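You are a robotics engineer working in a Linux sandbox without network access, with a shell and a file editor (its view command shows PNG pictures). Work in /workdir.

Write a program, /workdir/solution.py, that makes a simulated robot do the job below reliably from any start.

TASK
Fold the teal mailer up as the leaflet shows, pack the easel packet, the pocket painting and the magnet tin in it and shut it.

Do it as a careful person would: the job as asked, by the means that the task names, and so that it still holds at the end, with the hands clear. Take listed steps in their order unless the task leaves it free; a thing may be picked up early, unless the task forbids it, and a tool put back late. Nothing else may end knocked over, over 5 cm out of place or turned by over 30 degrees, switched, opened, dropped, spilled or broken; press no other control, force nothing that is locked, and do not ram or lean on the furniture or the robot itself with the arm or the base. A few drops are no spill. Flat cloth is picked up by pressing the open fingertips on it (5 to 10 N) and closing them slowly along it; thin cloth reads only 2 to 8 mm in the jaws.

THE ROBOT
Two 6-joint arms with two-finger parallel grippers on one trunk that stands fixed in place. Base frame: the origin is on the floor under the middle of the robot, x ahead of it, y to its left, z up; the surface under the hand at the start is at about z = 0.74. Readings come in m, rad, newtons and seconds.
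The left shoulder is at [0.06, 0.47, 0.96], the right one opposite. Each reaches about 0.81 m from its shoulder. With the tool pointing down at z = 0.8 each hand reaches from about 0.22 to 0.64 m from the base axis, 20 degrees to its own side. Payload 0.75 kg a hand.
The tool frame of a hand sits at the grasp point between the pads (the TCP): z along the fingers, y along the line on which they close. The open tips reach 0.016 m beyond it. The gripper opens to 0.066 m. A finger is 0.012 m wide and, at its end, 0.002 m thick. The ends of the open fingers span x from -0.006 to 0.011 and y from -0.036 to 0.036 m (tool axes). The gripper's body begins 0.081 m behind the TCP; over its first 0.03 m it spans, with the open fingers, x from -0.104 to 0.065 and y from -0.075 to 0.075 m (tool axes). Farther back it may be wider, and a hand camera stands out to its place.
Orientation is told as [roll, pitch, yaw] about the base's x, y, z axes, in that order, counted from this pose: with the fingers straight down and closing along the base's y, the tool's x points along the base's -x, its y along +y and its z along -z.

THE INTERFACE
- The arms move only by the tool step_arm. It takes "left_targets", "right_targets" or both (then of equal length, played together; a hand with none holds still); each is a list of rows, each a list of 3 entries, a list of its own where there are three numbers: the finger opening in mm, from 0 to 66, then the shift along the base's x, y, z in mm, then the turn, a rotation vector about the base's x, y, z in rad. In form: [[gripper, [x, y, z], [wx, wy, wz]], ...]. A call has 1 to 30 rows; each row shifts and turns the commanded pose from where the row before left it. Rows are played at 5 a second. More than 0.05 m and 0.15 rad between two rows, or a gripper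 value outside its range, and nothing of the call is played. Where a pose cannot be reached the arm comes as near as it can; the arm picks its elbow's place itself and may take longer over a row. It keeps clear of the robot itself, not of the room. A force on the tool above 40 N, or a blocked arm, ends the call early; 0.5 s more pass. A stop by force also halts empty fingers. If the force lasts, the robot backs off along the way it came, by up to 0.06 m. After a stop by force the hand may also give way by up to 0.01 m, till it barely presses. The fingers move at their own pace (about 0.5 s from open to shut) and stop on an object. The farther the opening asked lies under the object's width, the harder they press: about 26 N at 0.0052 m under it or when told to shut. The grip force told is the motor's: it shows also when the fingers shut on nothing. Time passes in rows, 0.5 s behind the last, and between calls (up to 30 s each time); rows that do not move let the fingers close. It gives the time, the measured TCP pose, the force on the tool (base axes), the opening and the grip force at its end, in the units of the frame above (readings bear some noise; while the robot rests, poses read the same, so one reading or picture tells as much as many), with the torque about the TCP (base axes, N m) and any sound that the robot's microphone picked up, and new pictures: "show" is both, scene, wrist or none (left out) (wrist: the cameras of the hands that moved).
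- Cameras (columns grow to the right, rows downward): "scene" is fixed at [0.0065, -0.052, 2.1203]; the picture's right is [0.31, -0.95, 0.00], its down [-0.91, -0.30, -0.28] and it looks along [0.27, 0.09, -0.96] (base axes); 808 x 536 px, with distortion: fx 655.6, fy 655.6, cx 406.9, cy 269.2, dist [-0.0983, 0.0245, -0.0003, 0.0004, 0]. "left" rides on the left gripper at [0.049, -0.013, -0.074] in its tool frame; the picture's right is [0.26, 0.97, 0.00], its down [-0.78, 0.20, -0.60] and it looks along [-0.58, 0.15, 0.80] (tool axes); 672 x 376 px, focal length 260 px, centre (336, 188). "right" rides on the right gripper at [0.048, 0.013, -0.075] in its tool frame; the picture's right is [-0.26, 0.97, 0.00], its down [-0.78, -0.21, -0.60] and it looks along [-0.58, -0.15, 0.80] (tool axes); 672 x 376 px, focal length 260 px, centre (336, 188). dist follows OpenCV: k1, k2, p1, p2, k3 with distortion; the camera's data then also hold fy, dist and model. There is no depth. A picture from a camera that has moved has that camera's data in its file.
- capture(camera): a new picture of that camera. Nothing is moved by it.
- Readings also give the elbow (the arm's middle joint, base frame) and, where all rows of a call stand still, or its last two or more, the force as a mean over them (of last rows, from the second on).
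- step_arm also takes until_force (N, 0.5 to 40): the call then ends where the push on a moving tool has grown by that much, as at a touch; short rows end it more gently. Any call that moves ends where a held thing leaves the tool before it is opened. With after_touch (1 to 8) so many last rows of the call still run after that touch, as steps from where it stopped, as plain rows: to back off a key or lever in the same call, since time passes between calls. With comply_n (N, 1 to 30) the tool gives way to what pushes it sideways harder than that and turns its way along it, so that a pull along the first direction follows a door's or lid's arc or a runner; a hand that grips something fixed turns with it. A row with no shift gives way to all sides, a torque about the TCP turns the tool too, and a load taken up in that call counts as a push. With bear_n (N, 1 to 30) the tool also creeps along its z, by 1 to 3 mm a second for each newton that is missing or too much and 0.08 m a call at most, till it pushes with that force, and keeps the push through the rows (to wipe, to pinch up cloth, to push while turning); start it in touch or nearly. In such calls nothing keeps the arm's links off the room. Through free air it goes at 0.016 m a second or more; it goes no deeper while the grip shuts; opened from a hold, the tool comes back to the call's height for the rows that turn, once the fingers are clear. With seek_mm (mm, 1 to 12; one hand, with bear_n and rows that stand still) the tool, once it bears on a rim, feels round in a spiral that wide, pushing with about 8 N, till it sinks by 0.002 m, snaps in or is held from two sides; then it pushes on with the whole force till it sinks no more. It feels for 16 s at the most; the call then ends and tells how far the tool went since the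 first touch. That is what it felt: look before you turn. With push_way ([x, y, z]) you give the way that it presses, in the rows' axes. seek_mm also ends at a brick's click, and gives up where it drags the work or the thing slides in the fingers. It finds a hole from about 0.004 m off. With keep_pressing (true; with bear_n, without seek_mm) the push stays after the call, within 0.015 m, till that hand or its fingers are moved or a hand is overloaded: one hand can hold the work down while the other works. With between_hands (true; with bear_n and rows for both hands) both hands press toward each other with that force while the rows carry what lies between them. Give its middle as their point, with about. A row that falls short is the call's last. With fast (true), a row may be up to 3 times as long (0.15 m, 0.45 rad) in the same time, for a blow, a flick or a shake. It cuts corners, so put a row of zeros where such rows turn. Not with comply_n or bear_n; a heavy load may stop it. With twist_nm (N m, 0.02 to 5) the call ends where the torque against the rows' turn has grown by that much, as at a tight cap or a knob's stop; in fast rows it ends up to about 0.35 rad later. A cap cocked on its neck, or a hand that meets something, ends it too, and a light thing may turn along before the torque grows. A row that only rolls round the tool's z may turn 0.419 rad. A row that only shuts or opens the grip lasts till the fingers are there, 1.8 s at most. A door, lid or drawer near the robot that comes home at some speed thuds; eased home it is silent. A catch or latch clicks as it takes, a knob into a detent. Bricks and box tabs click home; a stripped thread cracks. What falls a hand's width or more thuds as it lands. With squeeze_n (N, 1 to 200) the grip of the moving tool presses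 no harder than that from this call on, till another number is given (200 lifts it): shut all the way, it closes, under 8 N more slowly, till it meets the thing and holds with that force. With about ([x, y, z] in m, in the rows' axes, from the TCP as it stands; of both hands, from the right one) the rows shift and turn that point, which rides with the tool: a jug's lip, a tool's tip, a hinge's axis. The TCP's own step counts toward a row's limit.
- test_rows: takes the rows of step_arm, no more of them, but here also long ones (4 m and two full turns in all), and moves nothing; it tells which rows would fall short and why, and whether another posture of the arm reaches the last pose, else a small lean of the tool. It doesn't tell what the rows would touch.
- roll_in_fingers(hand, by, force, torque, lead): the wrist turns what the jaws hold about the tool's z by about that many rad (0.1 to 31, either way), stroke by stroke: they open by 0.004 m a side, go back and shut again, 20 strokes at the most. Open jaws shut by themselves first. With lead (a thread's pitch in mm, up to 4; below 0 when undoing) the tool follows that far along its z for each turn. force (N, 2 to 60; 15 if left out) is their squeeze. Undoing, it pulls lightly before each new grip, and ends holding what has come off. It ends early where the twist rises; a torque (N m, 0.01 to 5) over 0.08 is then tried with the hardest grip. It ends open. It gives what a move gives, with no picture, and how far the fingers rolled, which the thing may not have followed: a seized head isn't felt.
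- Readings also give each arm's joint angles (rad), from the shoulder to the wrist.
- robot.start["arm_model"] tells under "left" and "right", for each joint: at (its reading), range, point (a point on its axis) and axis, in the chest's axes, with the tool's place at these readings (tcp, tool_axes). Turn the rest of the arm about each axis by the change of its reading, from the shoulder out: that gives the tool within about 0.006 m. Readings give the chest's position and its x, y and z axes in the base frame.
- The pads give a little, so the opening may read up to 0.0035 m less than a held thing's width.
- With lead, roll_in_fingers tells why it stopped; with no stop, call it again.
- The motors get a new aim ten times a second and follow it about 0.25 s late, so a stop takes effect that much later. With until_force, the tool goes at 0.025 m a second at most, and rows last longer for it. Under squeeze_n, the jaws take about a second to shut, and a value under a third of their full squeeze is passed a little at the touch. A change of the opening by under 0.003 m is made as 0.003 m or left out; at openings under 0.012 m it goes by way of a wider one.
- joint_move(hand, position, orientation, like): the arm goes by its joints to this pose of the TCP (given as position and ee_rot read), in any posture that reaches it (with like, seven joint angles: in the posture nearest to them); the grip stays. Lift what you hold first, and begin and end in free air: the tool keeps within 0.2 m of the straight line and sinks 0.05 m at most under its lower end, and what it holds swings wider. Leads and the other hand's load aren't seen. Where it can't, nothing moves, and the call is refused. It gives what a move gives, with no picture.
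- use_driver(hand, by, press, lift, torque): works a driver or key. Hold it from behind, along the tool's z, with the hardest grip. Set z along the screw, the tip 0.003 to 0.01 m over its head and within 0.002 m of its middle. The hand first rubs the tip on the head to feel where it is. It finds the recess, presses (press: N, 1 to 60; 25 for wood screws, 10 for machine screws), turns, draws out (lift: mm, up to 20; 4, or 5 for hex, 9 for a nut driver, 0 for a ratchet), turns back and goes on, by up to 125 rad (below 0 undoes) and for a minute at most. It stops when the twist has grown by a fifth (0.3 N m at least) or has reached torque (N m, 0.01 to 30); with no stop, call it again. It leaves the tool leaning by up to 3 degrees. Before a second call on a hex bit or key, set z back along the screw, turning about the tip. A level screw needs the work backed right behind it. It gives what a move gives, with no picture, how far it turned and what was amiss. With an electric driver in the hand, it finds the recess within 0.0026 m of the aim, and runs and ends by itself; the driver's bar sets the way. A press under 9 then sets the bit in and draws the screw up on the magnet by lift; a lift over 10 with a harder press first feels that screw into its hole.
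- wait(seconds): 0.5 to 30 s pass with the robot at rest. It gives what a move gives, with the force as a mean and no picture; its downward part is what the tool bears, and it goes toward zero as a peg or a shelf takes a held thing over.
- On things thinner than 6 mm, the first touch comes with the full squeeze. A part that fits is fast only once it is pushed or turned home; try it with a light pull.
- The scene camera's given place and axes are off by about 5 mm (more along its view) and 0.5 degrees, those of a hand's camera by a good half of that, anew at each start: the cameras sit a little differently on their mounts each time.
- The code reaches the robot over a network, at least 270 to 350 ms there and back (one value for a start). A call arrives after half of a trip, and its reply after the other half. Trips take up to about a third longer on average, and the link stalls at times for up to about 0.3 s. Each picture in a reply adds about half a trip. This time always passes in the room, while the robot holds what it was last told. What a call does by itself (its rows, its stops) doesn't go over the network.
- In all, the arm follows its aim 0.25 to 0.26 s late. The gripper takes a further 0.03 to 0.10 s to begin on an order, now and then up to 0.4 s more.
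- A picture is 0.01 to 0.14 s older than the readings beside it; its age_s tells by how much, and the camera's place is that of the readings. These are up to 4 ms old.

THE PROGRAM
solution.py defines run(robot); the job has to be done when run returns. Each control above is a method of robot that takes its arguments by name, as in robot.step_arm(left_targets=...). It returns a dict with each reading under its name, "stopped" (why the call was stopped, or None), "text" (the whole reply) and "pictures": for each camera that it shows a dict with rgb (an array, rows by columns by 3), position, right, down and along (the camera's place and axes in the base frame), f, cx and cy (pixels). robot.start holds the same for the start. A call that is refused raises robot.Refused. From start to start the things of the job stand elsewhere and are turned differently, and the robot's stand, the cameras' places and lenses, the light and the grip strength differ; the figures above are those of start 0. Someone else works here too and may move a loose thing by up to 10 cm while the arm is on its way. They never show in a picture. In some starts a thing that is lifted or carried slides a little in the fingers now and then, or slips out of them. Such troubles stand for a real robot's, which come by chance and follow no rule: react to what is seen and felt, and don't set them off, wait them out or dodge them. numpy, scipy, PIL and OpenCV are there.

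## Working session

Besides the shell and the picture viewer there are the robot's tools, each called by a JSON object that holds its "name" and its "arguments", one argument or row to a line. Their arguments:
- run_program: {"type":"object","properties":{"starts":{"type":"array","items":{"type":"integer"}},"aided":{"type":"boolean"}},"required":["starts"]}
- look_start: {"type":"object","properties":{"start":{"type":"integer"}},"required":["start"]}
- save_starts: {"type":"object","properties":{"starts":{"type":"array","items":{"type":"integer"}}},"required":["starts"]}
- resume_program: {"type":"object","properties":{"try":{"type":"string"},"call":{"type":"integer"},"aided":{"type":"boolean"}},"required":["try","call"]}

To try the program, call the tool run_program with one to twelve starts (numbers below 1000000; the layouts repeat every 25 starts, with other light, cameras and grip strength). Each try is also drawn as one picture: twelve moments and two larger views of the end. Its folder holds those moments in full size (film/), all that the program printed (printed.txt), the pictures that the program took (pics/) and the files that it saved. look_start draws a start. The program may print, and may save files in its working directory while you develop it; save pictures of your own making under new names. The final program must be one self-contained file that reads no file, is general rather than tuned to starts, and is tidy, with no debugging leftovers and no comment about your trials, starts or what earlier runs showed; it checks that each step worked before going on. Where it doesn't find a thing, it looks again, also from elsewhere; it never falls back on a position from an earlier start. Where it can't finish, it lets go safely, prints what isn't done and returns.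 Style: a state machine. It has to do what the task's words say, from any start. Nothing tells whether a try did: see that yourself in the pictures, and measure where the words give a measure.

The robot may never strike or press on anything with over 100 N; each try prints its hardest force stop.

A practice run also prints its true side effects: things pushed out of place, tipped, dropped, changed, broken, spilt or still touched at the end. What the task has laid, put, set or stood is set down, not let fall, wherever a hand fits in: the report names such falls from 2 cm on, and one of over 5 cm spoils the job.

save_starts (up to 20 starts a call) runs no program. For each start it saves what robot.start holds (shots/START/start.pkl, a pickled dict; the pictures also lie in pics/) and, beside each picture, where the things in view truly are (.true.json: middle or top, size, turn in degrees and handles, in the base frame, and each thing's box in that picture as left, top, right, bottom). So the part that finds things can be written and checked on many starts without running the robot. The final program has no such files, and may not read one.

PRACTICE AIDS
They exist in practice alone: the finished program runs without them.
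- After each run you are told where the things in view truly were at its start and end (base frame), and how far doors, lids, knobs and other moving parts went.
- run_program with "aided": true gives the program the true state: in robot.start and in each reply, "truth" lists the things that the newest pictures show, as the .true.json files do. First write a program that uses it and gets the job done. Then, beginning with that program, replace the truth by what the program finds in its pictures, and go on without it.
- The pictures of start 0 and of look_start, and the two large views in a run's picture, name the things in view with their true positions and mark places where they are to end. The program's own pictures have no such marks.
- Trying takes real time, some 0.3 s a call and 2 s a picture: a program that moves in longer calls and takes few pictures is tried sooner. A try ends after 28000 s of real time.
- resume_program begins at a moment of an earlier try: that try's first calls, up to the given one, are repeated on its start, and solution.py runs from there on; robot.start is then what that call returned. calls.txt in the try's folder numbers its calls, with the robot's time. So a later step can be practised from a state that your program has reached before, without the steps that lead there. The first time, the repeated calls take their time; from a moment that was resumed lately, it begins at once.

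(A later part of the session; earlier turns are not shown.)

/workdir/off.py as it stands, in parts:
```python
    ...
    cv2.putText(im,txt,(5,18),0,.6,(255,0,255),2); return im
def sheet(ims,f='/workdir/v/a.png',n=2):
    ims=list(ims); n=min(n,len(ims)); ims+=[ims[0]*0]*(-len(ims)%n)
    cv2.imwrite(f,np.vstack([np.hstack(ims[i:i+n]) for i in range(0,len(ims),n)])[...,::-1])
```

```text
truly, parts that move: teal mailer left inner wall turns from 90 (shut) to 0 (open) degrees: -0 at the start, -0 to 110.1 on the way, 93.6 at the end; teal mailer left wall top turns from 90 (shut) to 0 (open) degrees: -0 at the start, -0 to 98.5 on the way, 85.7 at the end; teal mailer left outer wall turns from 90 (shut) to 0 (open) degrees: 0 at the start, 0 to 90.4 on the way, 89.6 at the end; teal mailer left back ear turns from 90 (shut) to 0 (open) degrees: 0 at the start, 0 to 156.6 on the way, 89.5 at the end; teal mailer right front ear turns from 90 (shut) to 0 (open) degrees: -0 at the start, -25.3 to 164 on the way, 89.5 at the end; teal mailer right outer wall turns from 90 (shut) to 0 (open) degrees: 0 at the start, 0 to 90.8 on the way, 89.6 at the end; teal mailer front wall turns from 90 (shut) to 0 (open) degrees: 0 at the start, 0 to 145.7 on the way, 89.3 at the end; teal mailer right wall top turns from 90 (shut) to 0 (open) degrees: -0 at the start, -0.2 to 97.7 on the way, 84.8 at the end
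The mailer is folded, packed and shut.

start 103: the program ran to its end; ended at 1240 s after 455 calls; force stops 0; side effects: none; picture: runs/075_start103/film.png
truly, at the start (base frame, m): teal mailer middle [0.328, 0.042, 0.75], turned -89.0 degrees; easel packet middle [0.493, -0.237, 0.757], turned 29.0 degrees; teal mailer inside top [0.332, 0.042, 0.752], turned -89.0 degrees; pocket painting middle [0.434, 0.395, 0.757], turned -113.0 degrees; magnet tin middle [0.43, 0.292, 0.757], turned 68.0 degrees; teal mailer left inner wall middle [0.326, 0.24, 0.75], turned to -0.0 degrees (shut 90.0, open 0.0); teal mailer left wall top middle [0.326, 0.203, 0.75], turned to -0.0 degrees (shut 90.0, open 0.0); teal mailer left outer wall middle [0.327, 0.165, 0.75], turned to 0.0 degrees (shut 90.0, open 0.0); teal mailer left back ear middle [0.414, 0.151, 0.75], turned to 0.0 degrees (shut 90.0, open 0.0); teal mailer left front ear middle [0.24, 0.15, 0.75], turned to -0.0 degrees (shut 90.0, open 0.0); teal mailer left lid wing middle [0.502, 0.146, 0.75], turned to 0.0 degrees (shut 90.0, open 0.0); teal mailer right front ear middle [0.242, -0.068, 0.75], turned to -0.0 degrees (shut 90.0, open 0.0); teal mailer right outer wall middle [0.329, -0.081, 0.75], turned to 0.0 degrees (shut 90.0, open 0.0); teal mailer right wall top middle [0.329, -0.119, 0.75], turned to -0.0 degrees (shut 90.0, open 0.0); teal mailer front wall middle [0.24, 0.041, 0.75], turned to 0.0 degrees (shut 90.0, open 0.0); teal mailer right inner wall middle [0.33, -0.156, 0.75], turned to -0.0 degrees (shut 90.0, open 0.0)
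truly, at the end (base frame, m): teal mailer right wall top middle [0.373, -0.091, 0.82], turned to 88.3 degrees (shut 90.0, open 0.0); teal mailer left wall top middle [0.362, 0.079, 0.82], turned to 85.4 degrees (shut 90.0, open 0.0); teal mailer right outer wall middle [0.373, -0.094, 0.785], turned to 89.6 degrees (shut 90.0, open 0.0); teal mailer right lid wing middle [0.374, -0.08, 0.792], turned to 94.7 degrees (shut 90.0, open 0.0); teal mailer right inner wall middle [0.373, -0.087, 0.786], turned to 91.1 degrees (shut 90.0, open 0.0); teal mailer left outer wall middle [0.362, 0.083, 0.785], turned to 89.6 degrees (shut 90.0, open 0.0); teal mailer left lid wing middle [0.364, 0.07, 0.792], turned to 93.3 degrees (shut 90.0, open 0.0); teal mailer left inner wall middle [0.362, 0.076, 0.786], turned to 94.0 degrees (shut 90.0, open 0.0); teal mailer lid middle [0.368, -0.006, 0.817], turned to 91.5 degrees (shut 90.0, open 0.0); teal mailer front wall middle [0.313, -0.009, 0.785], turned to 89.3 degrees (shut 90.0, open 0.0); teal mailer tuck flap middle [0.316, -0.009, 0.784], turned to 88.2 degrees (shut 90.0, open 0.0); teal mailer back wall middle [0.421, -0.002, 0.785], turned to 91.1 degrees (shut 90.0, open 0.0); packing board middle [0.409, 0.042, 0.744], turned -89.0 degrees
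truly, parts that move: teal mailer left inner wall turns from 90 (shut) to 0 (open) degrees: -0 at the start, -0 to 105.8 on the way, 94 at the end; teal mailer left wall top turns from 90 (shut) to 0 (open) degrees: -0 at the start, -0 to 97.8 on the way, 85.4 at the end; teal mailer left outer wall turns from 90 (shut) to 0 (open) degrees: 0 at the start, 0 to 90.4 on the way, 89.6 at the end; teal mailer left back ear turns from 90 (shut) to 0 (open) degrees: 0 at the start, 0 to 158 on the way, 89.5 at the end; teal mailer left front ear turns from 90 (shut) to 0 (open) degrees: -0 at the start, -23 to 164.5 on the way, 89.5 at the end; teal mailer left lid wing turns from 90 (shut) to 0 (open) degrees: 0 at the start, 0 to 160.3 on the way, 93.3 at the end; teal mailer right front ear turns from 90 (shut) to 0 (open) degrees: -0 at the start, -23 to 165.2 on the way, 89.6 at the end; teal mailer right outer wall turns from 90 (shut) to 0 (open) degrees: 0 at the start, 0 to 90.6 on the way, 89.6 at the end
Trouble in the step 'make room for the work': the easel packet has moved.
The mailer is folded, packed and shut.

start 104: the program ran to its end; ended at 1234 s after 468 calls; force stops 0; side effects: none; picture: runs/075_start104/film.png
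truly, at the start (base frame, m): teal mailer middle [0.272, 0.058, 0.75], turned -90.0 degrees; easel packet middle [0.423, -0.292, 0.757], turned 98.0 degrees; teal mailer inside top [0.276, 0.058, 0.752], turned -90.0 degrees; pocket painting middle [0.421, 0.414, 0.757], turned -57.0 degrees; magnet tin middle [0.473, 0.247, 0.757], turned 162.0 degrees; teal mailer right back ear middle [0.36, -0.05, 0.75], turned to 0.0 degrees (shut 90.0, open 0.0); teal mailer right outer wall middle [0.273, -0.065, 0.75], turned to -0.0 degrees (shut 90.0, open 0.0); teal mailer right wall top middle [0.273, -0.103, 0.75], turned to -0.0 degrees (shut 90.0, open 0.0); teal mailer right inner wall middle [0.273, -0.14, 0.75], turned to 0.0 degrees (shut 90.0, open 0.0); teal mailer right lid wing middle [0.448, -0.043, 0.75], turned to 0.0 degrees (shut 90.0, open 0.0); teal mailer back wall middle [0.36, 0.059, 0.75], turned to -0.0 degrees (shut 90.0, open 0.0); packing board middle [0.352, 0.059, 0.744], turned -90.0 degrees; teal mailer right front ear middle [0.185, -0.051, 0.75], turned to -0.0 degrees (shut 90.0, open 0.0); teal mailer lid middle [0.447, 0.06, 0.75], turned to -0.0 degrees (shut 90.0, open 0.0); teal mailer front wall middle [0.183, 0.058, 0.75], turned to 0.0 degrees (shut 90.0, open 0.0); teal mailer tuck flap middle [0.53, 0.06, 0.75], turned to -0.0 degrees (shut 90.0, open 0.0)
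truly, at the end (base frame, m): teal mailer left wall top middle [0.35, 0.069, 0.82], turned to 85.9 degrees (shut 90.0, open 0.0); teal mailer right wall top middle [0.363, -0.101, 0.82], turned to 88.6 degrees (shut 90.0, open 0.0); teal mailer left outer wall middle [0.349, 0.072, 0.785], turned to 89.6 degrees (shut 90.0, open 0.0); teal mailer left lid wing middle [0.352, 0.059, 0.792], turned to 92.8 degrees (shut 90.0, open 0.0); teal mailer right outer wall middle [0.364, -0.104, 0.785], turned to 89.6 degrees (shut 90.0, open 0.0); teal mailer right lid wing middle [0.364, -0.093, 0.792], turned to 90.0 degrees (shut 90.0, open 0.0); teal mailer left inner wall middle [0.35, 0.065, 0.786], turned to 93.5 degrees (shut 90.0, open 0.0); teal mailer right inner wall middle [0.363, -0.097, 0.786], turned to 90.8 degrees (shut 90.0, open 0.0); teal mailer lid middle [0.357, -0.016, 0.817], turned to 91.4 degrees (shut 90.0, open 0.0); teal mailer front wall middle [0.302, -0.021, 0.785], turned to 89.3 degrees (shut 90.0, open 0.0); packing board middle [0.354, 0.058, 0.744], turned -89.0 degrees; teal mailer tuck flap middle [0.305, -0.02, 0.784], turned to 88.2 degrees (shut 90.0, open 0.0); teal mailer back wall middle [0.41, -0.012, 0.785], turned to 91.1 degrees (shut 90.0, open 0.0); mailer leaflet middle [0.708, 0.099, 0.873], turned -90.0 degrees
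truly, parts that move: teal mailer right back ear turns from 90 (shut) to 0 (open) degrees: 0 at the start, 0 to 156.6 on the way, 89.5 at the end; teal mailer right outer wall turns from 90 (shut) to 0 (open) degrees: -0 at the start, -0 to 90.5 on the way, 89.6 at the end; teal mailer right wall top turns from 90 (shut) to 0 (open) degrees: -0 at the start, -0 to 97.9 on the way, 88.6 at the end; teal mailer right inner wall turns from 90 (shut) to 0 (open) degrees: 0 at the start, 0 to 108.4 on the way, 90.8 at the end; teal mailer right lid wing turns from 90 (shut) to 0 (open) degrees: 0 at the start, 0 to 154.9 on the way, 90 at the end; teal mailer back wall turns from 90 (shut) to 0 (open) degrees: -0 at the start, -0 to 91.1 on the way, 91.1 at the end; teal mailer right front ear turns from 90 (shut) to 0 (open) degrees: -0 at the start, -23 to 164.1 on the way, 89.5 at the end; teal mailer lid turns from 90 (shut) to 0 (open) degrees: -0 at the start, -2.3 to 91.5 on the way, 91.4 at the end
The mailer is folded, packed and shut.

start 105: the program ran to its end; ended at 1315 s after 485 calls; force stops 0; side effects: none; picture: runs/075_start105/film.png
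truly, at the start (base frame, m): teal mailer middle [0.327, 0.072, 0.75], turned -90.0 degrees; easel packet middle [0.444, -0.104, 0.757], turned 6.0 degrees; teal mailer inside top [0.331, 0.073, 0.752], turned -90.0 degrees; pocket painting middle [0.562, 0.339, 0.757], turned 31.0 degrees; magnet tin middle [0.419, 0.419, 0.757], turned -1.0 degrees; teal mailer right outer wall middle [0.327, -0.051, 0.75], turned to 0.0 degrees (shut 90.0, open 0.0); teal mailer right back ear middle [0.414, -0.036, 0.75], turned to 0.0 degrees (shut 90.0, open 0.0); teal mailer right wall top middle [0.327, -0.088, 0.75], turned to -0.0 degrees (shut 90.0, open 0.0); teal mailer back wall middle [0.416, 0.073, 0.75], turned to -0.0 degrees (shut 90.0, open 0.0); teal mailer right front ear middle [0.24, -0.037, 0.75], turned to -0.0 degrees (shut 90.0, open 0.0); packing board middle [0.407, 0.073, 0.744], turned -90.0 degrees; teal mailer right inner wall middle [0.327, -0.126, 0.75], turned to -0.0 degrees (shut 90.0, open 0.0); teal mailer front wall middle [0.239, 0.072, 0.75], turned to 0.0 degrees (shut 90.0, open 0.0); teal mailer right lid wing middle [0.502, -0.03, 0.75], turned to 0.0 degrees (shut 90.0, open 0.0); teal mailer left inner wall middle [0.327, 0.271, 0.75], turned to -0.0 degrees (shut 90.0, open 0.0); teal mailer lid middle [0.503, 0.073, 0.75], turned to -0.0 degrees (shut 90.0, open 0.0)
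truly, at the end (base frame, m): teal mailer right wall top middle [0.38, -0.091, 0.82], turned to 90.1 degrees (shut 90.0, open 0.0); teal mailer left wall top middle [0.363, 0.079, 0.819], turned to 93.5 degrees (shut 90.0, open 0.0); teal mailer right front ear middle [0.35, -0.094, 0.784], turned to 89.5 degrees (shut 90.0, open 0.0); teal mailer right outer wall middle [0.381, -0.094, 0.785], turned to 89.6 degrees (shut 90.0, open 0.0); teal mailer right lid wing middle [0.381, -0.082, 0.792], turned to 91.5 degrees (shut 90.0, open 0.0); teal mailer right inner wall middle [0.38, -0.087, 0.786], turned to 89.3 degrees (shut 90.0, open 0.0); teal mailer left outer wall middle [0.363, 0.082, 0.785], turned to 89.6 degrees (shut 90.0, open 0.0); teal mailer left lid wing middle [0.366, 0.069, 0.792], turned to 93.0 degrees (shut 90.0, open 0.0); teal mailer left inner wall middle [0.364, 0.075, 0.785], turned to 85.9 degrees (shut 90.0, open 0.0); teal mailer lid middle [0.372, -0.006, 0.817], turned to 91.4 degrees (shut 90.0, open 0.0); teal mailer front wall middle [0.318, -0.011, 0.785], turned to 89.3 degrees (shut 90.0, open 0.0); teal mailer tuck flap middle [0.321, -0.011, 0.784], turned to 88.2 degrees (shut 90.0, open 0.0); packing board middle [0.408, 0.072, 0.744], turned -90.0 degrees; teal mailer back wall middle [0.425, -0.001, 0.785], turned to 91.1 degrees (shut 90.0, open 0.0)
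truly, parts that move: teal mailer right outer wall turns from 90 (shut) to 0 (open) degrees: 0 at the start, 0 to 90.4 on the way, 89.6 at the end; teal mailer right back ear turns from 90 (shut) to 0 (open) degrees: 0 at the start, 0 to 155.3 on the way, 89.5 at the end; teal mailer right wall top turns from 90 (shut) to 0 (open) degrees: -0 at the start, -0.1 to 97.8 on the way, 90.1 at the end; teal mailer back wall turns from 90 (shut) to 0 (open) degrees: -0 at the start, -0.2 to 91.1 on the way, 91.1 at the end; teal mailer right front ear turns from 90 (shut) to 0 (open) degrees: -0 at the start, -18.6 to 164.8 on the way, 89.5 at the end; teal mailer right inner wall turns from 90 (shut) to 0 (open) degrees: -0 at the start, -0 to 105 on the way, 89.3 at the end; teal mailer front wall turns from 90 (shut) to 0 (open) degrees: 0 at the start, 0 to 143.3 on the way, 89.3 at the end; teal mailer right lid wing turns from 90 (shut) to 0 (open) degrees: 0 at the start, 0 to 157.2 on the way, 91.5 at the end
Trouble in the step 'make room for the work': the easel packet has moved.
Trouble in the step 'raise the front wall': the front wall did not lift.
The mailer is folded, packed and shut.

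start 106: the program ran to its end; ended at 1196 s after 437 calls; force stops 0; side effects: none; picture: runs/075_start106/film.png
truly, at the start (base frame, m): teal mailer middle [0.281, -0.047, 0.75], turned -89.0 degrees; easel packet middle [0.31, -0.363, 0.757], turned 64.0 degrees; teal mailer inside top [0.285, -0.047, 0.752], turned -89.0 degrees; pocket painting middle [0.347, 0.314, 0.757], turned -161.0 degrees; magnet tin middle [0.438, 0.247, 0.757], turned 168.0 degrees; teal mailer right outer wall middle [0.283, -0.17, 0.75], turned to 0.0 degrees (shut 90.0, open 0.0); teal mailer right back ear middle [0.369, -0.155, 0.75], turned to 0.0 degrees (shut 90.0, open 0.0); teal mailer right wall top middle [0.283, -0.208, 0.75], turned to -0.0 degrees (shut 90.0, open 0.0); teal mailer right inner wall middle [0.284, -0.246, 0.75], turned to -0.0 degrees (shut 90.0, open 0.0); teal mailer back wall middle [0.369, -0.046, 0.75], turned to -0.0 degrees (shut 90.0, open 0.0); teal mailer right front ear middle [0.195, -0.158, 0.75], turned to -0.0 degrees (shut 90.0, open 0.0); packing board middle [0.361, -0.046, 0.744], turned -89.0 degrees; teal mailer right lid wing middle [0.457, -0.147, 0.75], turned to 0.0 degrees (shut 90.0, open 0.0); teal mailer front wall middle [0.192, -0.049, 0.75], turned to 0.0 degrees (shut 90.0, open 0.0); teal mailer lid middle [0.456, -0.045, 0.75], turned to -0.0 degrees (shut 90.0, open 0.0); teal mailer left inner wall middle [0.277, 0.151, 0.75], turned to -0.0 degrees (shut 90.0, open 0.0)
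truly, at the end (base frame, m): teal mailer right wall top middle [0.383, -0.098, 0.82], turned to 90.1 degrees (shut 90.0, open 0.0); teal mailer left wall top middle [0.358, 0.07, 0.82], turned to 86.0 degrees (shut 90.0, open 0.0); teal mailer right outer wall middle [0.383, -0.102, 0.785], turned to 89.6 degrees (shut 90.0, open 0.0); teal mailer right lid wing middle [0.383, -0.089, 0.792], turned to 91.8 degrees (shut 90.0, open 0.0); teal mailer right inner wall middle [0.382, -0.095, 0.786], turned to 89.3 degrees (shut 90.0, open 0.0); teal mailer left lid wing middle [0.361, 0.063, 0.792], turned to 89.2 degrees (shut 90.0, open 0.0); teal mailer left outer wall middle [0.358, 0.073, 0.785], turned to 89.6 degrees (shut 90.0, open 0.0); teal mailer left inner wall middle [0.359, 0.066, 0.786], turned to 93.4 degrees (shut 90.0, open 0.0); teal mailer lid middle [0.371, -0.014, 0.817], turned to 91.5 degrees (shut 90.0, open 0.0); teal mailer front wall middle [0.317, -0.022, 0.785], turned to 89.3 degrees (shut 90.0, open 0.0); teal mailer tuck flap middle [0.32, -0.022, 0.784], turned to 88.1 degrees (shut 90.0, open 0.0); packing board middle [0.362, -0.046, 0.744], turned -89.0 degrees; teal mailer back wall middle [0.423, -0.006, 0.785], turned to 91.0 degrees (shut 90.0, open 0.0); mailer leaflet middle [0.728, -0.121, 0.873], turned -88.0 degrees
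truly, parts that move: teal mailer right outer wall turns from 90 (shut) to 0 (open) degrees: 0 at the start, 0 to 90.7 on the way, 89.6 at the end; teal mailer right back ear turns from 90 (shut) to 0 (open) degrees: 0 at the start, 0 to 160.2 on the way, 89.5 at the end; teal mailer right wall top turns from 90 (shut) to 0 (open) degrees: -0 at the start, -0 to 97.1 on the way, 90.1 at the end; teal mailer right inner wall turns from 90 (shut) to 0 (open) degrees: -0 at the start, -0 to 108.3 on the way, 89.3 at the end; teal mailer back wall turns from 90 (shut) to 0 (open) degrees: -0 at the start, -0.2 to 91.1 on the way, 91 at the end; teal mailer right front ear turns from 90 (shut) to 0 (open) degrees: -0 at the start, -18.9 to 167.8 on the way, 89.5 at the end; teal mailer right lid wing turns from 90 (shut) to 0 (open) degrees: 0 at the start, 0 to 157.9 on the way, 91.8 at the end; teal mailer front wall turns from 90 (shut) to 0 (open) degrees: 0 at the start, 0 to 143.4 on the way, 89.3 at the end
The mailer is folded, packed and shut.

start 107: the program ran to its end; ended at 1229 s after 454 calls; force stops 0; side effects: none; picture: runs/075_start107/film.png
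truly, at the start (base frame, m): teal mailer middle [0.335, -0.022, 0.75], turned -89.0 degrees; easel packet middle [0.506, -0.343, 0.757], turned 120.0 degrees; teal mailer inside top [0.339, -0.022, 0.752], turned -89.0 degrees; pocket painting middle [0.376, 0.3, 0.757], turned -100.0 degrees; magnet tin middle [0.545, 0.206, 0.757], turned 7.0 degrees; teal mailer left inner wall middle [0.331, 0.176, 0.75], turned to -0.0 degrees (shut 90.0, open 0.0); teal mailer left wall top middle [0.332, 0.139, 0.75], turned to -0.0 degrees (shut 90.0, open 0.0); teal mailer left outer wall middle [0.332, 0.101, 0.75], turned to 0.0 degrees (shut 90.0, open 0.0); teal mailer left front ear middle [0.246, 0.086, 0.75], turned to -0.0 degrees (shut 90.0, open 0.0); teal mailer right front ear middle [0.249, -0.132, 0.75], turned to -0.0 degrees (shut 90.0, open 0.0); teal mailer front wall middle [0.246, -0.023, 0.75], turned to 0.0 degrees (shut 90.0, open 0.0); teal mailer left back ear middle [0.42, 0.089, 0.75], turned to 0.0 degrees (shut 90.0, open 0.0); teal mailer right outer wall middle [0.337, -0.145, 0.75], turned to 0.0 degrees (shut 90.0, open 0.0); teal mailer right wall top middle [0.338, -0.183, 0.75], turned to -0.0 degrees (shut 90.0, open 0.0); teal mailer right inner wall middle [0.338, -0.22, 0.75], turned to -0.0 degrees (shut 90.0, open 0.0); teal mailer right back ear middle [0.424, -0.129, 0.75], turned to 0.0 degrees (shut 90.0, open 0.0)
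truly, at the end (base frame, m): teal mailer right wall top middle [0.378, -0.086, 0.819], turned to 91.1 degrees (shut 90.0, open 0.0); teal mailer left wall top middle [0.357, 0.083, 0.82], turned to 85.4 degrees (shut 90.0, open 0.0); teal mailer right outer wall middle [0.379, -0.089, 0.785], turned to 89.6 degrees (shut 90.0, open 0.0); teal mailer right lid wing middle [0.379, -0.076, 0.792], turned to 93.6 degrees (shut 90.0, open 0.0); teal mailer right inner wall middle [0.378, -0.082, 0.785], turned to 88.3 degrees (shut 90.0, open 0.0); teal mailer left outer wall middle [0.357, 0.087, 0.785], turned to 89.6 degrees (shut 90.0, open 0.0); teal mailer left lid wing middle [0.36, 0.074, 0.792], turned to 91.9 degrees (shut 90.0, open 0.0); teal mailer left inner wall middle [0.358, 0.079, 0.786], turned to 94.0 degrees (shut 90.0, open 0.0); teal mailer lid middle [0.368, -0.001, 0.817], turned to 91.5 degrees (shut 90.0, open 0.0); teal mailer front wall middle [0.314, -0.008, 0.785], turned to 89.3 degrees (shut 90.0, open 0.0); teal mailer tuck flap middle [0.317, -0.008, 0.784], turned to 88.2 degrees (shut 90.0, open 0.0); teal mailer back wall middle [0.421, 0.005, 0.785], turned to 91.1 degrees (shut 90.0, open 0.0); packing board middle [0.418, -0.021, 0.744], turned -89.0 degrees
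truly, parts that move: teal mailer left inner wall turns from 90 (shut) to 0 (open) degrees: -0 at the start, -0 to 109.8 on the way, 94 at the end; teal mailer left wall top turns from 90 (shut) to 0 (open) degrees: -0 at the start, -1.6 to 98.4 on the way, 85.4 at the end; teal mailer left outer wall turns from 90 (shut) to 0 (open) degrees: 0 at the start, 0 to 90.4 on the way, 89.6 at the end; teal mailer left front ear turns from 90 (shut) to 0 (open) degrees: -0 at the start, -25.3 to 166.3 on the way, 89.5 at the end; teal mailer right front ear turns from 90 (shut) to 0 (open) degrees: -0 at the start, -25.3 to 167.9 on the way, 89.5 at the end; teal mailer front wall turns from 90 (shut) to 0 (open) degrees: 0 at the start, 0 to 145.7 on the way, 89.3 at the end; teal mailer left back ear turns from 90 (shut) to 0 (open) degrees: 0 at the start, 0 to 153.8 on the way, 89.5 at the end; teal mailer right outer wall turns from 90 (shut) to 0 (open) degrees: 0 at the start, 0 to 90.6 on the way, 89.6 at the end
Trouble in the step 'raise the left side wall and roll it in': a side wall did not lift.
The mailer is folded, packed and shut.

start 108: the program ran to its end; ended at 1181 s after 443 calls; force stops 0; side effects: none; picture: runs/075_start108/film.png
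truly, at the start (base frame, m): teal mailer middle [0.273, 0.005, 0.75], turned -90.0 degrees; easel packet middle [0.348, -0.351, 0.757], turned -173.0 degrees; teal mailer inside top [0.277, 0.005, 0.752], turned -90.0 degrees; pocket painting middle [0.345, 0.352, 0.757], turned -26.0 degrees; magnet tin middle [0.501, 0.315, 0.757], turned 59.0 degrees; teal mailer right outer wall middle [0.273, -0.118, 0.75], turned to 0.0 degrees (shut 90.0, open 0.0); teal mailer back wall middle [0.361, 0.005, 0.75], turned to -0.0 degrees (shut 90.0, open 0.0); teal mailer right back ear middle [0.36, -0.104, 0.75], turned to 0.0 degrees (shut 90.0, open 0.0); packing board middle [0.353, 0.005, 0.744], turned -90.0 degrees; teal mailer right wall top middle [0.272, -0.155, 0.75], turned to -0.0 degrees (shut 90.0, open 0.0); teal mailer front wall middle [0.185, 0.006, 0.75], turned to 0.0 degrees (shut 90.0, open 0.0); teal mailer right front ear middle [0.185, -0.103, 0.75], turned to -0.0 degrees (shut 90.0, open 0.0); teal mailer right inner wall middle [0.272, -0.193, 0.75], turned to -0.0 degrees (shut 90.0, open 0.0); teal mailer left inner wall middle [0.273, 0.204, 0.75], turned to -0.0 degrees (shut 90.0, open 0.0); teal mailer lid middle [0.448, 0.005, 0.75], turned to -0.0 degrees (shut 90.0, open 0.0); teal mailer right lid wing middle [0.448, -0.097, 0.75], turned to 0.0 degrees (shut 90.0, open 0.0)
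truly, at the end (base frame, m): teal mailer right wall top middle [0.376, -0.092, 0.82], turned to 85.7 degrees (shut 90.0, open 0.0); teal mailer left wall top middle [0.358, 0.077, 0.82], turned to 86.7 degrees (shut 90.0, open 0.0); teal mailer right outer wall middle [0.377, -0.095, 0.785], turned to 89.6 degrees (shut 90.0, open 0.0); teal mailer right lid wing middle [0.377, -0.082, 0.792], turned to 93.1 degrees (shut 90.0, open 0.0); teal mailer right inner wall middle [0.376, -0.088, 0.786], turned to 93.6 degrees (shut 90.0, open 0.0); teal mailer left outer wall middle [0.358, 0.081, 0.785], turned to 89.6 degrees (shut 90.0, open 0.0); teal mailer left lid wing middle [0.361, 0.07, 0.792], turned to 89.9 degrees (shut 90.0, open 0.0); teal mailer left inner wall middle [0.358, 0.074, 0.786], turned to 92.7 degrees (shut 90.0, open 0.0); teal mailer lid middle [0.367, -0.007, 0.817], turned to 91.5 degrees (shut 90.0, open 0.0); teal mailer front wall middle [0.313, -0.013, 0.785], turned to 89.3 degrees (shut 90.0, open 0.0); teal mailer tuck flap middle [0.316, -0.013, 0.784], turned to 88.2 degrees (shut 90.0, open 0.0); teal mailer back wall middle [0.42, -0.002, 0.785], turned to 91.1 degrees (shut 90.0, open 0.0); packing board middle [0.354, 0.005, 0.744], turned -90.0 degrees
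truly, parts that move: teal mailer right outer wall turns from 90 (shut) to 0 (open) degrees: 0 at the start, 0 to 90.8 on the way, 89.6 at the end; teal mailer back wall turns from 90 (shut) to 0 (open) degrees: -0 at the start, -0 to 91.1 on the way, 91.1 at the end; teal mailer right back ear turns from 90 (shut) to 0 (open) degrees: 0 at the start, 0 to 156.6 on the way, 89.5 at the end; teal mailer right wall top turns from 90 (shut) to 0 (open) degrees: -0 at the start, -0 to 91.3 on the way, 85.7 at the end; teal mailer front wall turns from 90 (shut) to 0 (open) degrees: 0 at the start, 0 to 141 on the way, 89.3 at the end; teal mailer right front ear turns from 90 (shut) to 0 (open) degrees: -0 at the start, -12.3 to 166.3 on the way, 89.5 at the end; teal mailer right inner wall turns from 90 (shut) to 0 (open) degrees: -0 at the start, -0 to 107.5 on the way, 93.6 at the end; teal mailer left inner wall turns from 90 (shut) to 0 (open) degrees: -0 at the start, -0 to 109.1 on the way, 92.7 at the end
The mailer is folded, packed and shut.

start 109: the program ran to its end; ended at 1188 s after 441 calls; force stops 0; side effects: none; picture: runs/075_start109/film.png
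truly, at the start (base frame, m): teal mailer middle [0.279, 0.106, 0.75], turned -89.0 degrees; easel packet middle [0.432, -0.111, 0.757], turned -84.0 degrees; teal mailer inside top [0.283, 0.106, 0.752], turned -89.0 degrees; pocket painting middle [0.429, 0.32, 0.757], turned 92.0 degrees; magnet tin middle [0.28, 0.385, 0.757], turned -56.0 degrees; teal mailer right back ear middle [0.369, 0.0, 0.75], turned to 0.0 degrees (shut 90.0, open 0.0); teal mailer right outer wall middle [0.282, -0.017, 0.75], turned to -0.0 degrees (shut 90.0, open 0.0); teal mailer right wall top middle [0.283, -0.055, 0.75], turned to -0.0 degrees (shut 90.0, open 0.0); teal mailer right inner wall middle [0.284, -0.092, 0.75], turned to 0.0 degrees (shut 90.0, open 0.0); teal mailer right lid wing middle [0.457, 0.008, 0.75], turned to 0.0 degrees (shut 90.0, open 0.0); teal mailer back wall middle [0.368, 0.108, 0.75], turned to -0.0 degrees (shut 90.0, open 0.0); packing board middle [0.359, 0.108, 0.744], turned -89.0 degrees; teal mailer right front ear middle [0.195, -0.005, 0.75], turned to -0.0 degrees (shut 90.0, open 0.0); teal mailer lid middle [0.454, 0.111, 0.75], turned to -0.0 degrees (shut 90.0, open 0.0); teal mailer front wall middle [0.191, 0.104, 0.75], turned to 0.0 degrees (shut 90.0, open 0.0); teal mailer left inner wall middle [0.274, 0.304, 0.75], turned to 0.0 degrees (shut 90.0, open 0.0)
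truly, at the end (base frame, m): teal mailer right wall top middle [0.373, -0.1, 0.819], turned to 91.6 degrees (shut 90.0, open 0.0); teal mailer left wall top middle [0.364, 0.07, 0.82], turned to 85.6 degrees (shut 90.0, open 0.0); teal mailer right lid wing middle [0.375, -0.092, 0.792], turned to 89.2 degrees (shut 90.0, open 0.0); teal mailer right outer wall middle [0.374, -0.103, 0.785], turned to 89.6 degrees (shut 90.0, open 0.0); teal mailer left outer wall middle [0.364, 0.074, 0.785], turned to 89.6 degrees (shut 90.0, open 0.0); teal mailer left lid wing middle [0.366, 0.062, 0.792], turned to 91.4 degrees (shut 90.0, open 0.0); teal mailer right inner wall middle [0.373, -0.096, 0.785], turned to 87.8 degrees (shut 90.0, open 0.0); teal mailer left inner wall middle [0.364, 0.067, 0.786], turned to 93.7 degrees (shut 90.0, open 0.0); packing board middle [0.362, 0.109, 0.744], turned -88.0 degrees; teal mailer lid middle [0.369, -0.015, 0.817], turned to 91.5 degrees (shut 90.0, open 0.0); teal mailer front wall middle [0.314, -0.018, 0.785], turned to 89.3 degrees (shut 90.0, open 0.0); teal mailer tuck flap middle [0.317, -0.018, 0.784], turned to 88.1 degrees (shut 90.0, open 0.0); teal mailer back wall middle [0.422, -0.012, 0.785], turned to 91.0 degrees (shut 90.0, open 0.0); mailer leaflet middle [0.724, 0.125, 0.873], turned -90.0 degrees
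truly, parts that move: teal mailer right back ear turns from 90 (shut) to 0 (open) degrees: 0 at the start, 0 to 157.4 on the way, 89.5 at the end; teal mailer right outer wall turns from 90 (shut) to 0 (open) degrees: -0 at the start, -0 to 90.5 on the way, 89.6 at the end; teal mailer right wall top turns from 90 (shut) to 0 (open) degrees: -0 at the start, -0.2 to 98.8 on the way, 91.6 at the end; teal mailer right inner wall turns from 90 (shut) to 0 (open) degrees: 0 at the start, 0 to 107.3 on the way, 87.8 at the end; teal mailer right lid wing turns from 90 (shut) to 0 (open) degrees: 0 at the start, 0 to 153.3 on the way, 89.2 at the end; teal mailer back wall turns from 90 (shut) to 0 (open) degrees: -0 at the start, -0.1 to 91.1 on the way, 91 at the end; teal mailer right front ear turns from 90 (shut) to 0 (open) degrees: -0 at the start, -25.8 to 164.4 on the way, 89.5 at the end; teal mailer lid turns from 90 (shut) to 0 (open) degrees: -0 at the start, -2 to 91.5 on the way, 91.5 at the end
The mailer is folded, packed and shut.

start 110: the program ran to its end; ended at 1197 s after 447 calls; force stops 0; side effects: none; picture: runs/075_start110/film.png
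truly, at the start (base frame, m): teal mailer middle [0.287, -0.002, 0.75], turned -89.0 degrees; easel packet middle [0.396, -0.345, 0.757], turned -47.0 degrees; teal mailer inside top [0.291, -0.001, 0.752], turned -89.0 degrees; pocket painting middle [0.358, 0.333, 0.757], turned 109.0 degrees; magnet tin middle [0.464, 0.336, 0.757], turned -164.0 degrees; teal mailer left inner wall middle [0.285, 0.197, 0.75], turned to -0.0 degrees (shut 90.0, open 0.0); teal mailer left back ear middle [0.373, 0.108, 0.75], turned to 0.0 degrees (shut 90.0, open 0.0); teal mailer left wall top middle [0.286, 0.159, 0.75], turned to -0.0 degrees (shut 90.0, open 0.0); teal mailer left lid wing middle [0.461, 0.103, 0.75], turned to 0.0 degrees (shut 90.0, open 0.0); teal mailer left outer wall middle [0.286, 0.121, 0.75], turned to 0.0 degrees (shut 90.0, open 0.0); teal mailer right outer wall middle [0.289, -0.125, 0.75], turned to 0.0 degrees (shut 90.0, open 0.0); teal mailer right front ear middle [0.202, -0.111, 0.75], turned to -0.0 degrees (shut 90.0, open 0.0); teal mailer right wall top middle [0.289, -0.162, 0.75], turned to -0.0 degrees (shut 90.0, open 0.0); teal mailer front wall middle [0.199, -0.002, 0.75], turned to 0.0 degrees (shut 90.0, open 0.0); teal mailer right back ear middle [0.376, -0.109, 0.75], turned to 0.0 degrees (shut 90.0, open 0.0); teal mailer left front ear middle [0.199, 0.106, 0.75], turned to -0.0 degrees (shut 90.0, open 0.0)
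truly, at the end (base frame, m): teal mailer right wall top middle [0.376, -0.103, 0.82], turned to 86.7 degrees (shut 90.0, open 0.0); teal mailer left wall top middle [0.36, 0.066, 0.82], turned to 85.9 degrees (shut 90.0, open 0.0); teal mailer right outer wall middle [0.376, -0.107, 0.785], turned to 89.6 degrees (shut 90.0, open 0.0); teal mailer right lid wing middle [0.377, -0.095, 0.792], turned to 91.0 degrees (shut 90.0, open 0.0); teal mailer right inner wall middle [0.375, -0.1, 0.786], turned to 92.7 degrees (shut 90.0, open 0.0); teal mailer left outer wall middle [0.359, 0.07, 0.785], turned to 89.6 degrees (shut 90.0, open 0.0); teal mailer left lid wing middle [0.362, 0.058, 0.792], turned to 90.5 degrees (shut 90.0, open 0.0); teal mailer left inner wall middle [0.36, 0.062, 0.786], turned to 93.5 degrees (shut 90.0, open 0.0); teal mailer lid middle [0.368, -0.019, 0.817], turned to 91.5 degrees (shut 90.0, open 0.0); teal mailer front wall middle [0.314, -0.024, 0.785], turned to 89.3 degrees (shut 90.0, open 0.0); teal mailer tuck flap middle [0.317, -0.023, 0.784], turned to 88.2 degrees (shut 90.0, open 0.0); teal mailer back wall middle [0.421, -0.014, 0.785], turned to 91.1 degrees (shut 90.0, open 0.0); packing board middle [0.369, -0.001, 0.744], turned -89.0 degrees
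truly, parts that move: teal mailer left inner wall turns from 90 (shut) to 0 (open) degrees: -0 at the start, -0 to 107.5 on the way, 93.5 at the end; teal mailer left back ear turns from 90 (shut) to 0 (open) degrees: 0 at the start, 0 to 157.5 on the way, 89.5 at the end; teal mailer left wall top turns from 90 (shut) to 0 (open) degrees: -0 at the start, -0 to 98.1 on the way, 85.9 at the end; teal mailer left lid wing turns from 90 (shut) to 0 (open) degrees: 0 at the start, 0 to 155.9 on the way, 90.5 at the end; teal mailer left outer wall turns from 90 (shut) to 0 (open) degrees: 0 at the start, 0 to 90.5 on the way, 89.6 at the end; teal mailer right outer wall turns from 90 (shut) to 0 (open) degrees: 0 at the start, 0 to 90.6 on the way, 89.6 at the end; teal mailer right front ear turns from 90 (shut) to 0 (open) degrees: -0 at the start, -26.2 to 166.9 on the way, 89.5 at the end; teal mailer right wall top turns from 90 (shut) to 0 (open) degrees: -0 at the start, -0.1 to 97.9 on the way, 86.7 at the end
Trouble in the step 'pack the pocket painting, the magnet tin and the easel packet': the magnet tin has moved.
The mailer is folded, packed and shut.

start 111: the program ran to its end; ended at 1427 s after 517 calls; force stops 0; side effects: none; picture: runs/075_start111/film.png
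truly, at the start (base frame, m): teal mailer middle [0.284, -0.074, 0.75], turned -90.0 degrees; easel packet middle [0.367, -0.404, 0.757], turned 14.0 degrees; teal mailer inside top [0.288, -0.074, 0.752], turned -90.0 degrees; pocket painting middle [0.401, 0.131, 0.757], turned -164.0 degrees; magnet tin middle [0.366, 0.283, 0.757], turned -64.0 degrees; teal mailer left inner wall middle [0.285, 0.124, 0.75], turned to -0.0 degrees (shut 90.0, open 0.0); teal mailer left wall top middle [0.285, 0.087, 0.75], turned to -0.0 degrees (shut 90.0, open 0.0); teal mailer left outer wall middle [0.284, 0.049, 0.75], turned to 0.0 degrees (shut 90.0, open 0.0); teal mailer left back ear middle [0.371, 0.035, 0.75], turned to 0.0 degrees (shut 90.0, open 0.0); teal mailer left front ear middle [0.197, 0.036, 0.75], turned to -0.0 degrees (shut 90.0, open 0.0); teal mailer left lid wing middle [0.459, 0.028, 0.75], turned to 0.0 degrees (shut 90.0, open 0.0); teal mailer right wall top middle [0.283, -0.235, 0.75], turned to -0.0 degrees (shut 90.0, open 0.0); teal mailer right back ear middle [0.37, -0.183, 0.75], turned to 0.0 degrees (shut 90.0, open 0.0); teal mailer right inner wall middle [0.283, -0.272, 0.75], turned to -0.0 degrees (shut 90.0, open 0.0); teal mailer right outer wall middle [0.283, -0.197, 0.75], turned to 0.0 degrees (shut 90.0, open 0.0); teal mailer back wall middle [0.372, -0.074, 0.75], turned to -0.0 degrees (shut 90.0, open 0.0)
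truly, at the end (base frame, m): teal mailer right wall top middle [0.38, -0.096, 0.82], turned to 89.5 degrees (shut 90.0, open 0.0); teal mailer left wall top middle [0.363, 0.073, 0.82], turned to 89.1 degrees (shut 90.0, open 0.0); teal mailer right outer wall middle [0.381, -0.1, 0.785], turned to 89.6 degrees (shut 90.0, open 0.0); teal mailer right lid wing middle [0.381, -0.088, 0.792], turned to 90.3 degrees (shut 90.0, open 0.0); teal mailer left outer wall middle [0.362, 0.077, 0.785], turned to 89.6 degrees (shut 90.0, open 0.0); teal mailer left lid wing middle [0.365, 0.065, 0.792], turned to 91.7 degrees (shut 90.0, open 0.0); teal mailer right inner wall middle [0.38, -0.092, 0.786], turned to 89.9 degrees (shut 90.0, open 0.0); teal mailer left inner wall middle [0.363, 0.069, 0.786], turned to 90.3 degrees (shut 90.0, open 0.0); teal mailer lid middle [0.372, -0.011, 0.817], turned to 91.5 degrees (shut 90.0, open 0.0); teal mailer front wall middle [0.317, -0.017, 0.785], turned to 89.3 degrees (shut 90.0, open 0.0); teal mailer tuck flap middle [0.32, -0.017, 0.784], turned to 88.1 degrees (shut 90.0, open 0.0); packing board middle [0.366, -0.075, 0.744], turned -90.0 degrees; teal mailer back wall middle [0.425, -0.006, 0.785], turned to 91.0 degrees (shut 90.0, open 0.0); mailer leaflet middle [0.713, -0.093, 0.873], turned -91.0 degrees
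truly, parts that move: teal mailer left inner wall turns from 90 (shut) to 0 (open) degrees: -0 at the start, -0 to 104.4 on the way, 90.3 at the end; teal mailer left wall top turns from 90 (shut) to 0 (open) degrees: -0 at the start, -0 to 98.5 on the way, 89.1 at the end; teal mailer left outer wall turns from 90 (shut) to 0 (open) degrees: 0 at the start, 0 to 90.5 on the way, 89.6 at the end; teal mailer left back ear turns from 90 (shut) to 0 (open) degrees: 0 at the start, 0 to 155.1 on the way, 89.5 at the end; teal mailer left front ear turns from 90 (shut) to 0 (open) degrees: -0 at the start, -19.9 to 168.4 on the way, 89.5 at the end; teal mailer left lid wing turns from 90 (shut) to 0 (open) degrees: 0 at the start, 0 to 157.7 on the way, 91.7 at the end; teal mailer right wall top turns from 90 (shut) to 0 (open) degrees: -0 at the start, -0 to 97.8 on the way, 89.5 at the end; teal mailer right back ear turns from 90 (shut) to 0 (open) degrees: 0 at the start, 0 to 158.6 on the way, 89.5 at the end
Trouble in the step 'raise the front wall': the front wall did not lift.
Trouble in the step 'pack the pocket painting, the magnet tin and the easel packet': the pocket painting has moved.
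The mailer is folded, packed and shut.
```

```bash
cd /workdir; cp solution.py /tmp/solution_075.py; ls runs/075_start100 runs/075_start100/film; ls runs/075_start100/pics | tail -45 | grep png | tr '\n' ' '; tail -3 runs/075_start100/calls.txt | cut -c1-200; python - <<'EOF'
import cv2,glob,numpy as np
ims=[]
for s in range(100,112):
    im=cv2.imread(sorted(glob.glob(f'/workdir/runs/075_start{s}/film/*.png'))[-1]); 
    im=cv2.resize(im,(480,int(480*im.shape[0]/im.shape[1])),interpolation=cv2.INTER_AREA); cv2.putText(im,str(s),(5,20),0,.7,(255,0,255),2); ims.append(im)
cv2.imwrite('/workdir/v/a.png',np.vstack([np.hstack(ims[i:i+4]) for i in range(0,12,4)]))
EOF
```

```text
runs/075_start100:
calls.txt
film
film.png
pics
printed.txt
solution.py

runs/075_start100/film:
00_0s.png
01_37s.png
02_100s.png
03_144s.png
04_208s.png
05_297s.png
06_458s.png
07_635s.png
08_783s.png
09_916s.png
10_1133s.png
11_1278s.png
438_right.png 439_right.png 442_right.png 445_left.png 448_right.png 449_left.png 454_right.png 457_right.png 459_right.png 464_left.png 470_left.png 476_right.png 479_left.png 484_right.png 492_right.png 493_right.png 498_right.png 504_left.png 509_right.png 521_right.png 529_right.png 531_left.png 531_right.png 470 1268.4 s step_arm
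471 1275.6 s step_arm
472 1277.0 s step_arm
```

View /workdir/v/a.png

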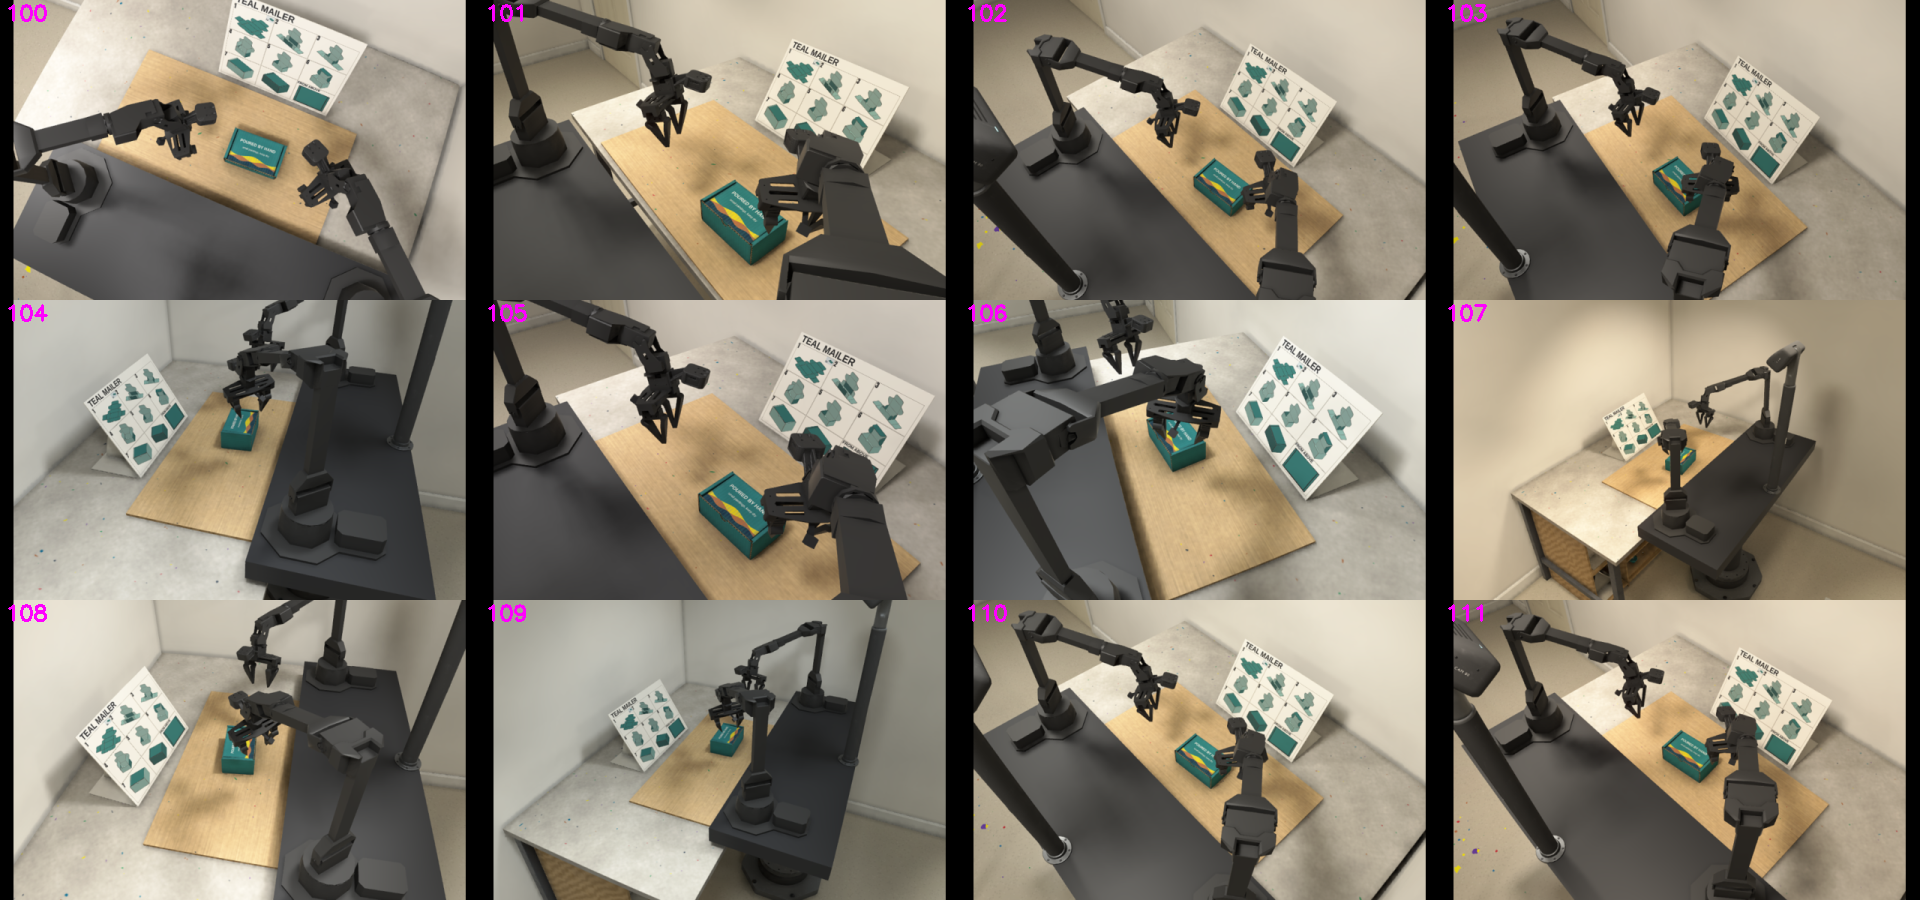

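```bash
cd /workdir && cat > t31.py <<'EOF'
import cv2,glob,sys,numpy as np
ims=[]
for d in sorted(glob.glob(f'/workdir/runs/{sys.argv[1]}_start*')):
    im=cv2.imread(sorted(glob.glob(d+'/pics/*_right.png'))[-4])[20:300,170:510]
    cv2.putText(im:=np.ascontiguousarray(im),d.split('start')[-1],(5,20),0,.7,(255,0,255),2); ims.append(im)
ims+=[ims[0]*0]*(-len(ims)%4)
cv2.imwrite('/workdir/v/a.png',np.vstack([np.hstack(ims[i:i+4]) for i in range(0,len(ims),4)]))
EOF
python t31.py 075
```

```text
(no output)
```

View /workdir/v/a.png

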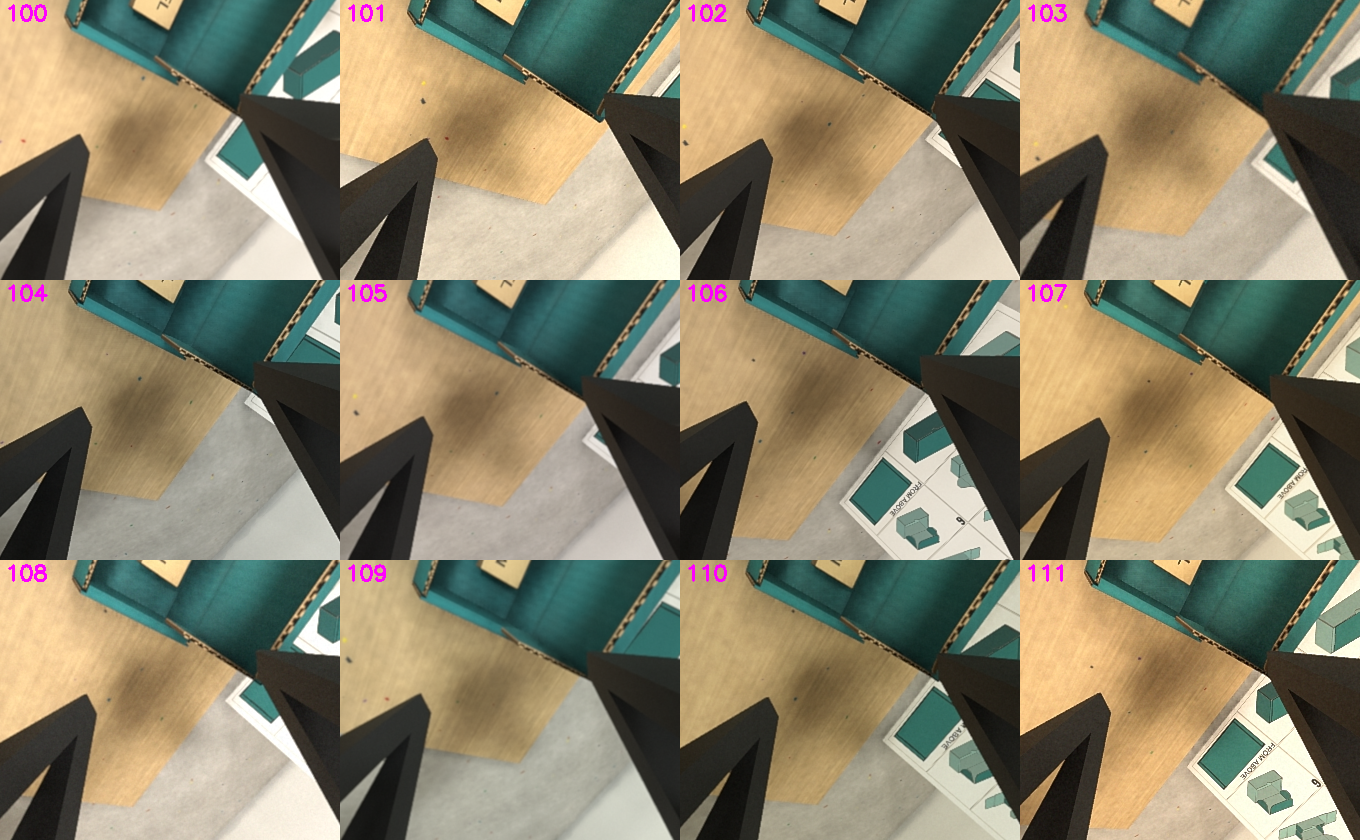

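```bash
cd /workdir && cat > t31.py <<'EOF'
import cv2,glob,sys,json,numpy as np
ims=[]
for d in sorted(glob.glob(f'/workdir/runs/{sys.argv[1]}_start*')):
    row=[]
    for cam in ('left','right'):
        for f in sorted(glob.glob(d+f'/pics/*_{cam}.png'))[::-1]:
            try: p=json.load(open(f[:-4]+'.json'))['position']
            except Exception: continue
            if abs(p[1]+.01)<.07 and p[2]<.965 and .25<p[0]<.43: break
        row.append(cv2.resize(cv2.imread(f)[0:330,150:520],(240,214),interpolation=cv2.INTER_AREA))
    im=np.hstack(row); cv2.putText(im,d.split('start')[-1],(5,20),0,.7,(255,0,255),2); ims.append(im)
ims+=[ims[0]*0]*(-len(ims)%3)
cv2.imwrite('/workdir/v/a.png',np.vstack([np.hstack(ims[i:i+3]) for i in range(0,len(ims),3)]))
EOF
python t31.py 075
```

```text
(no output)
```

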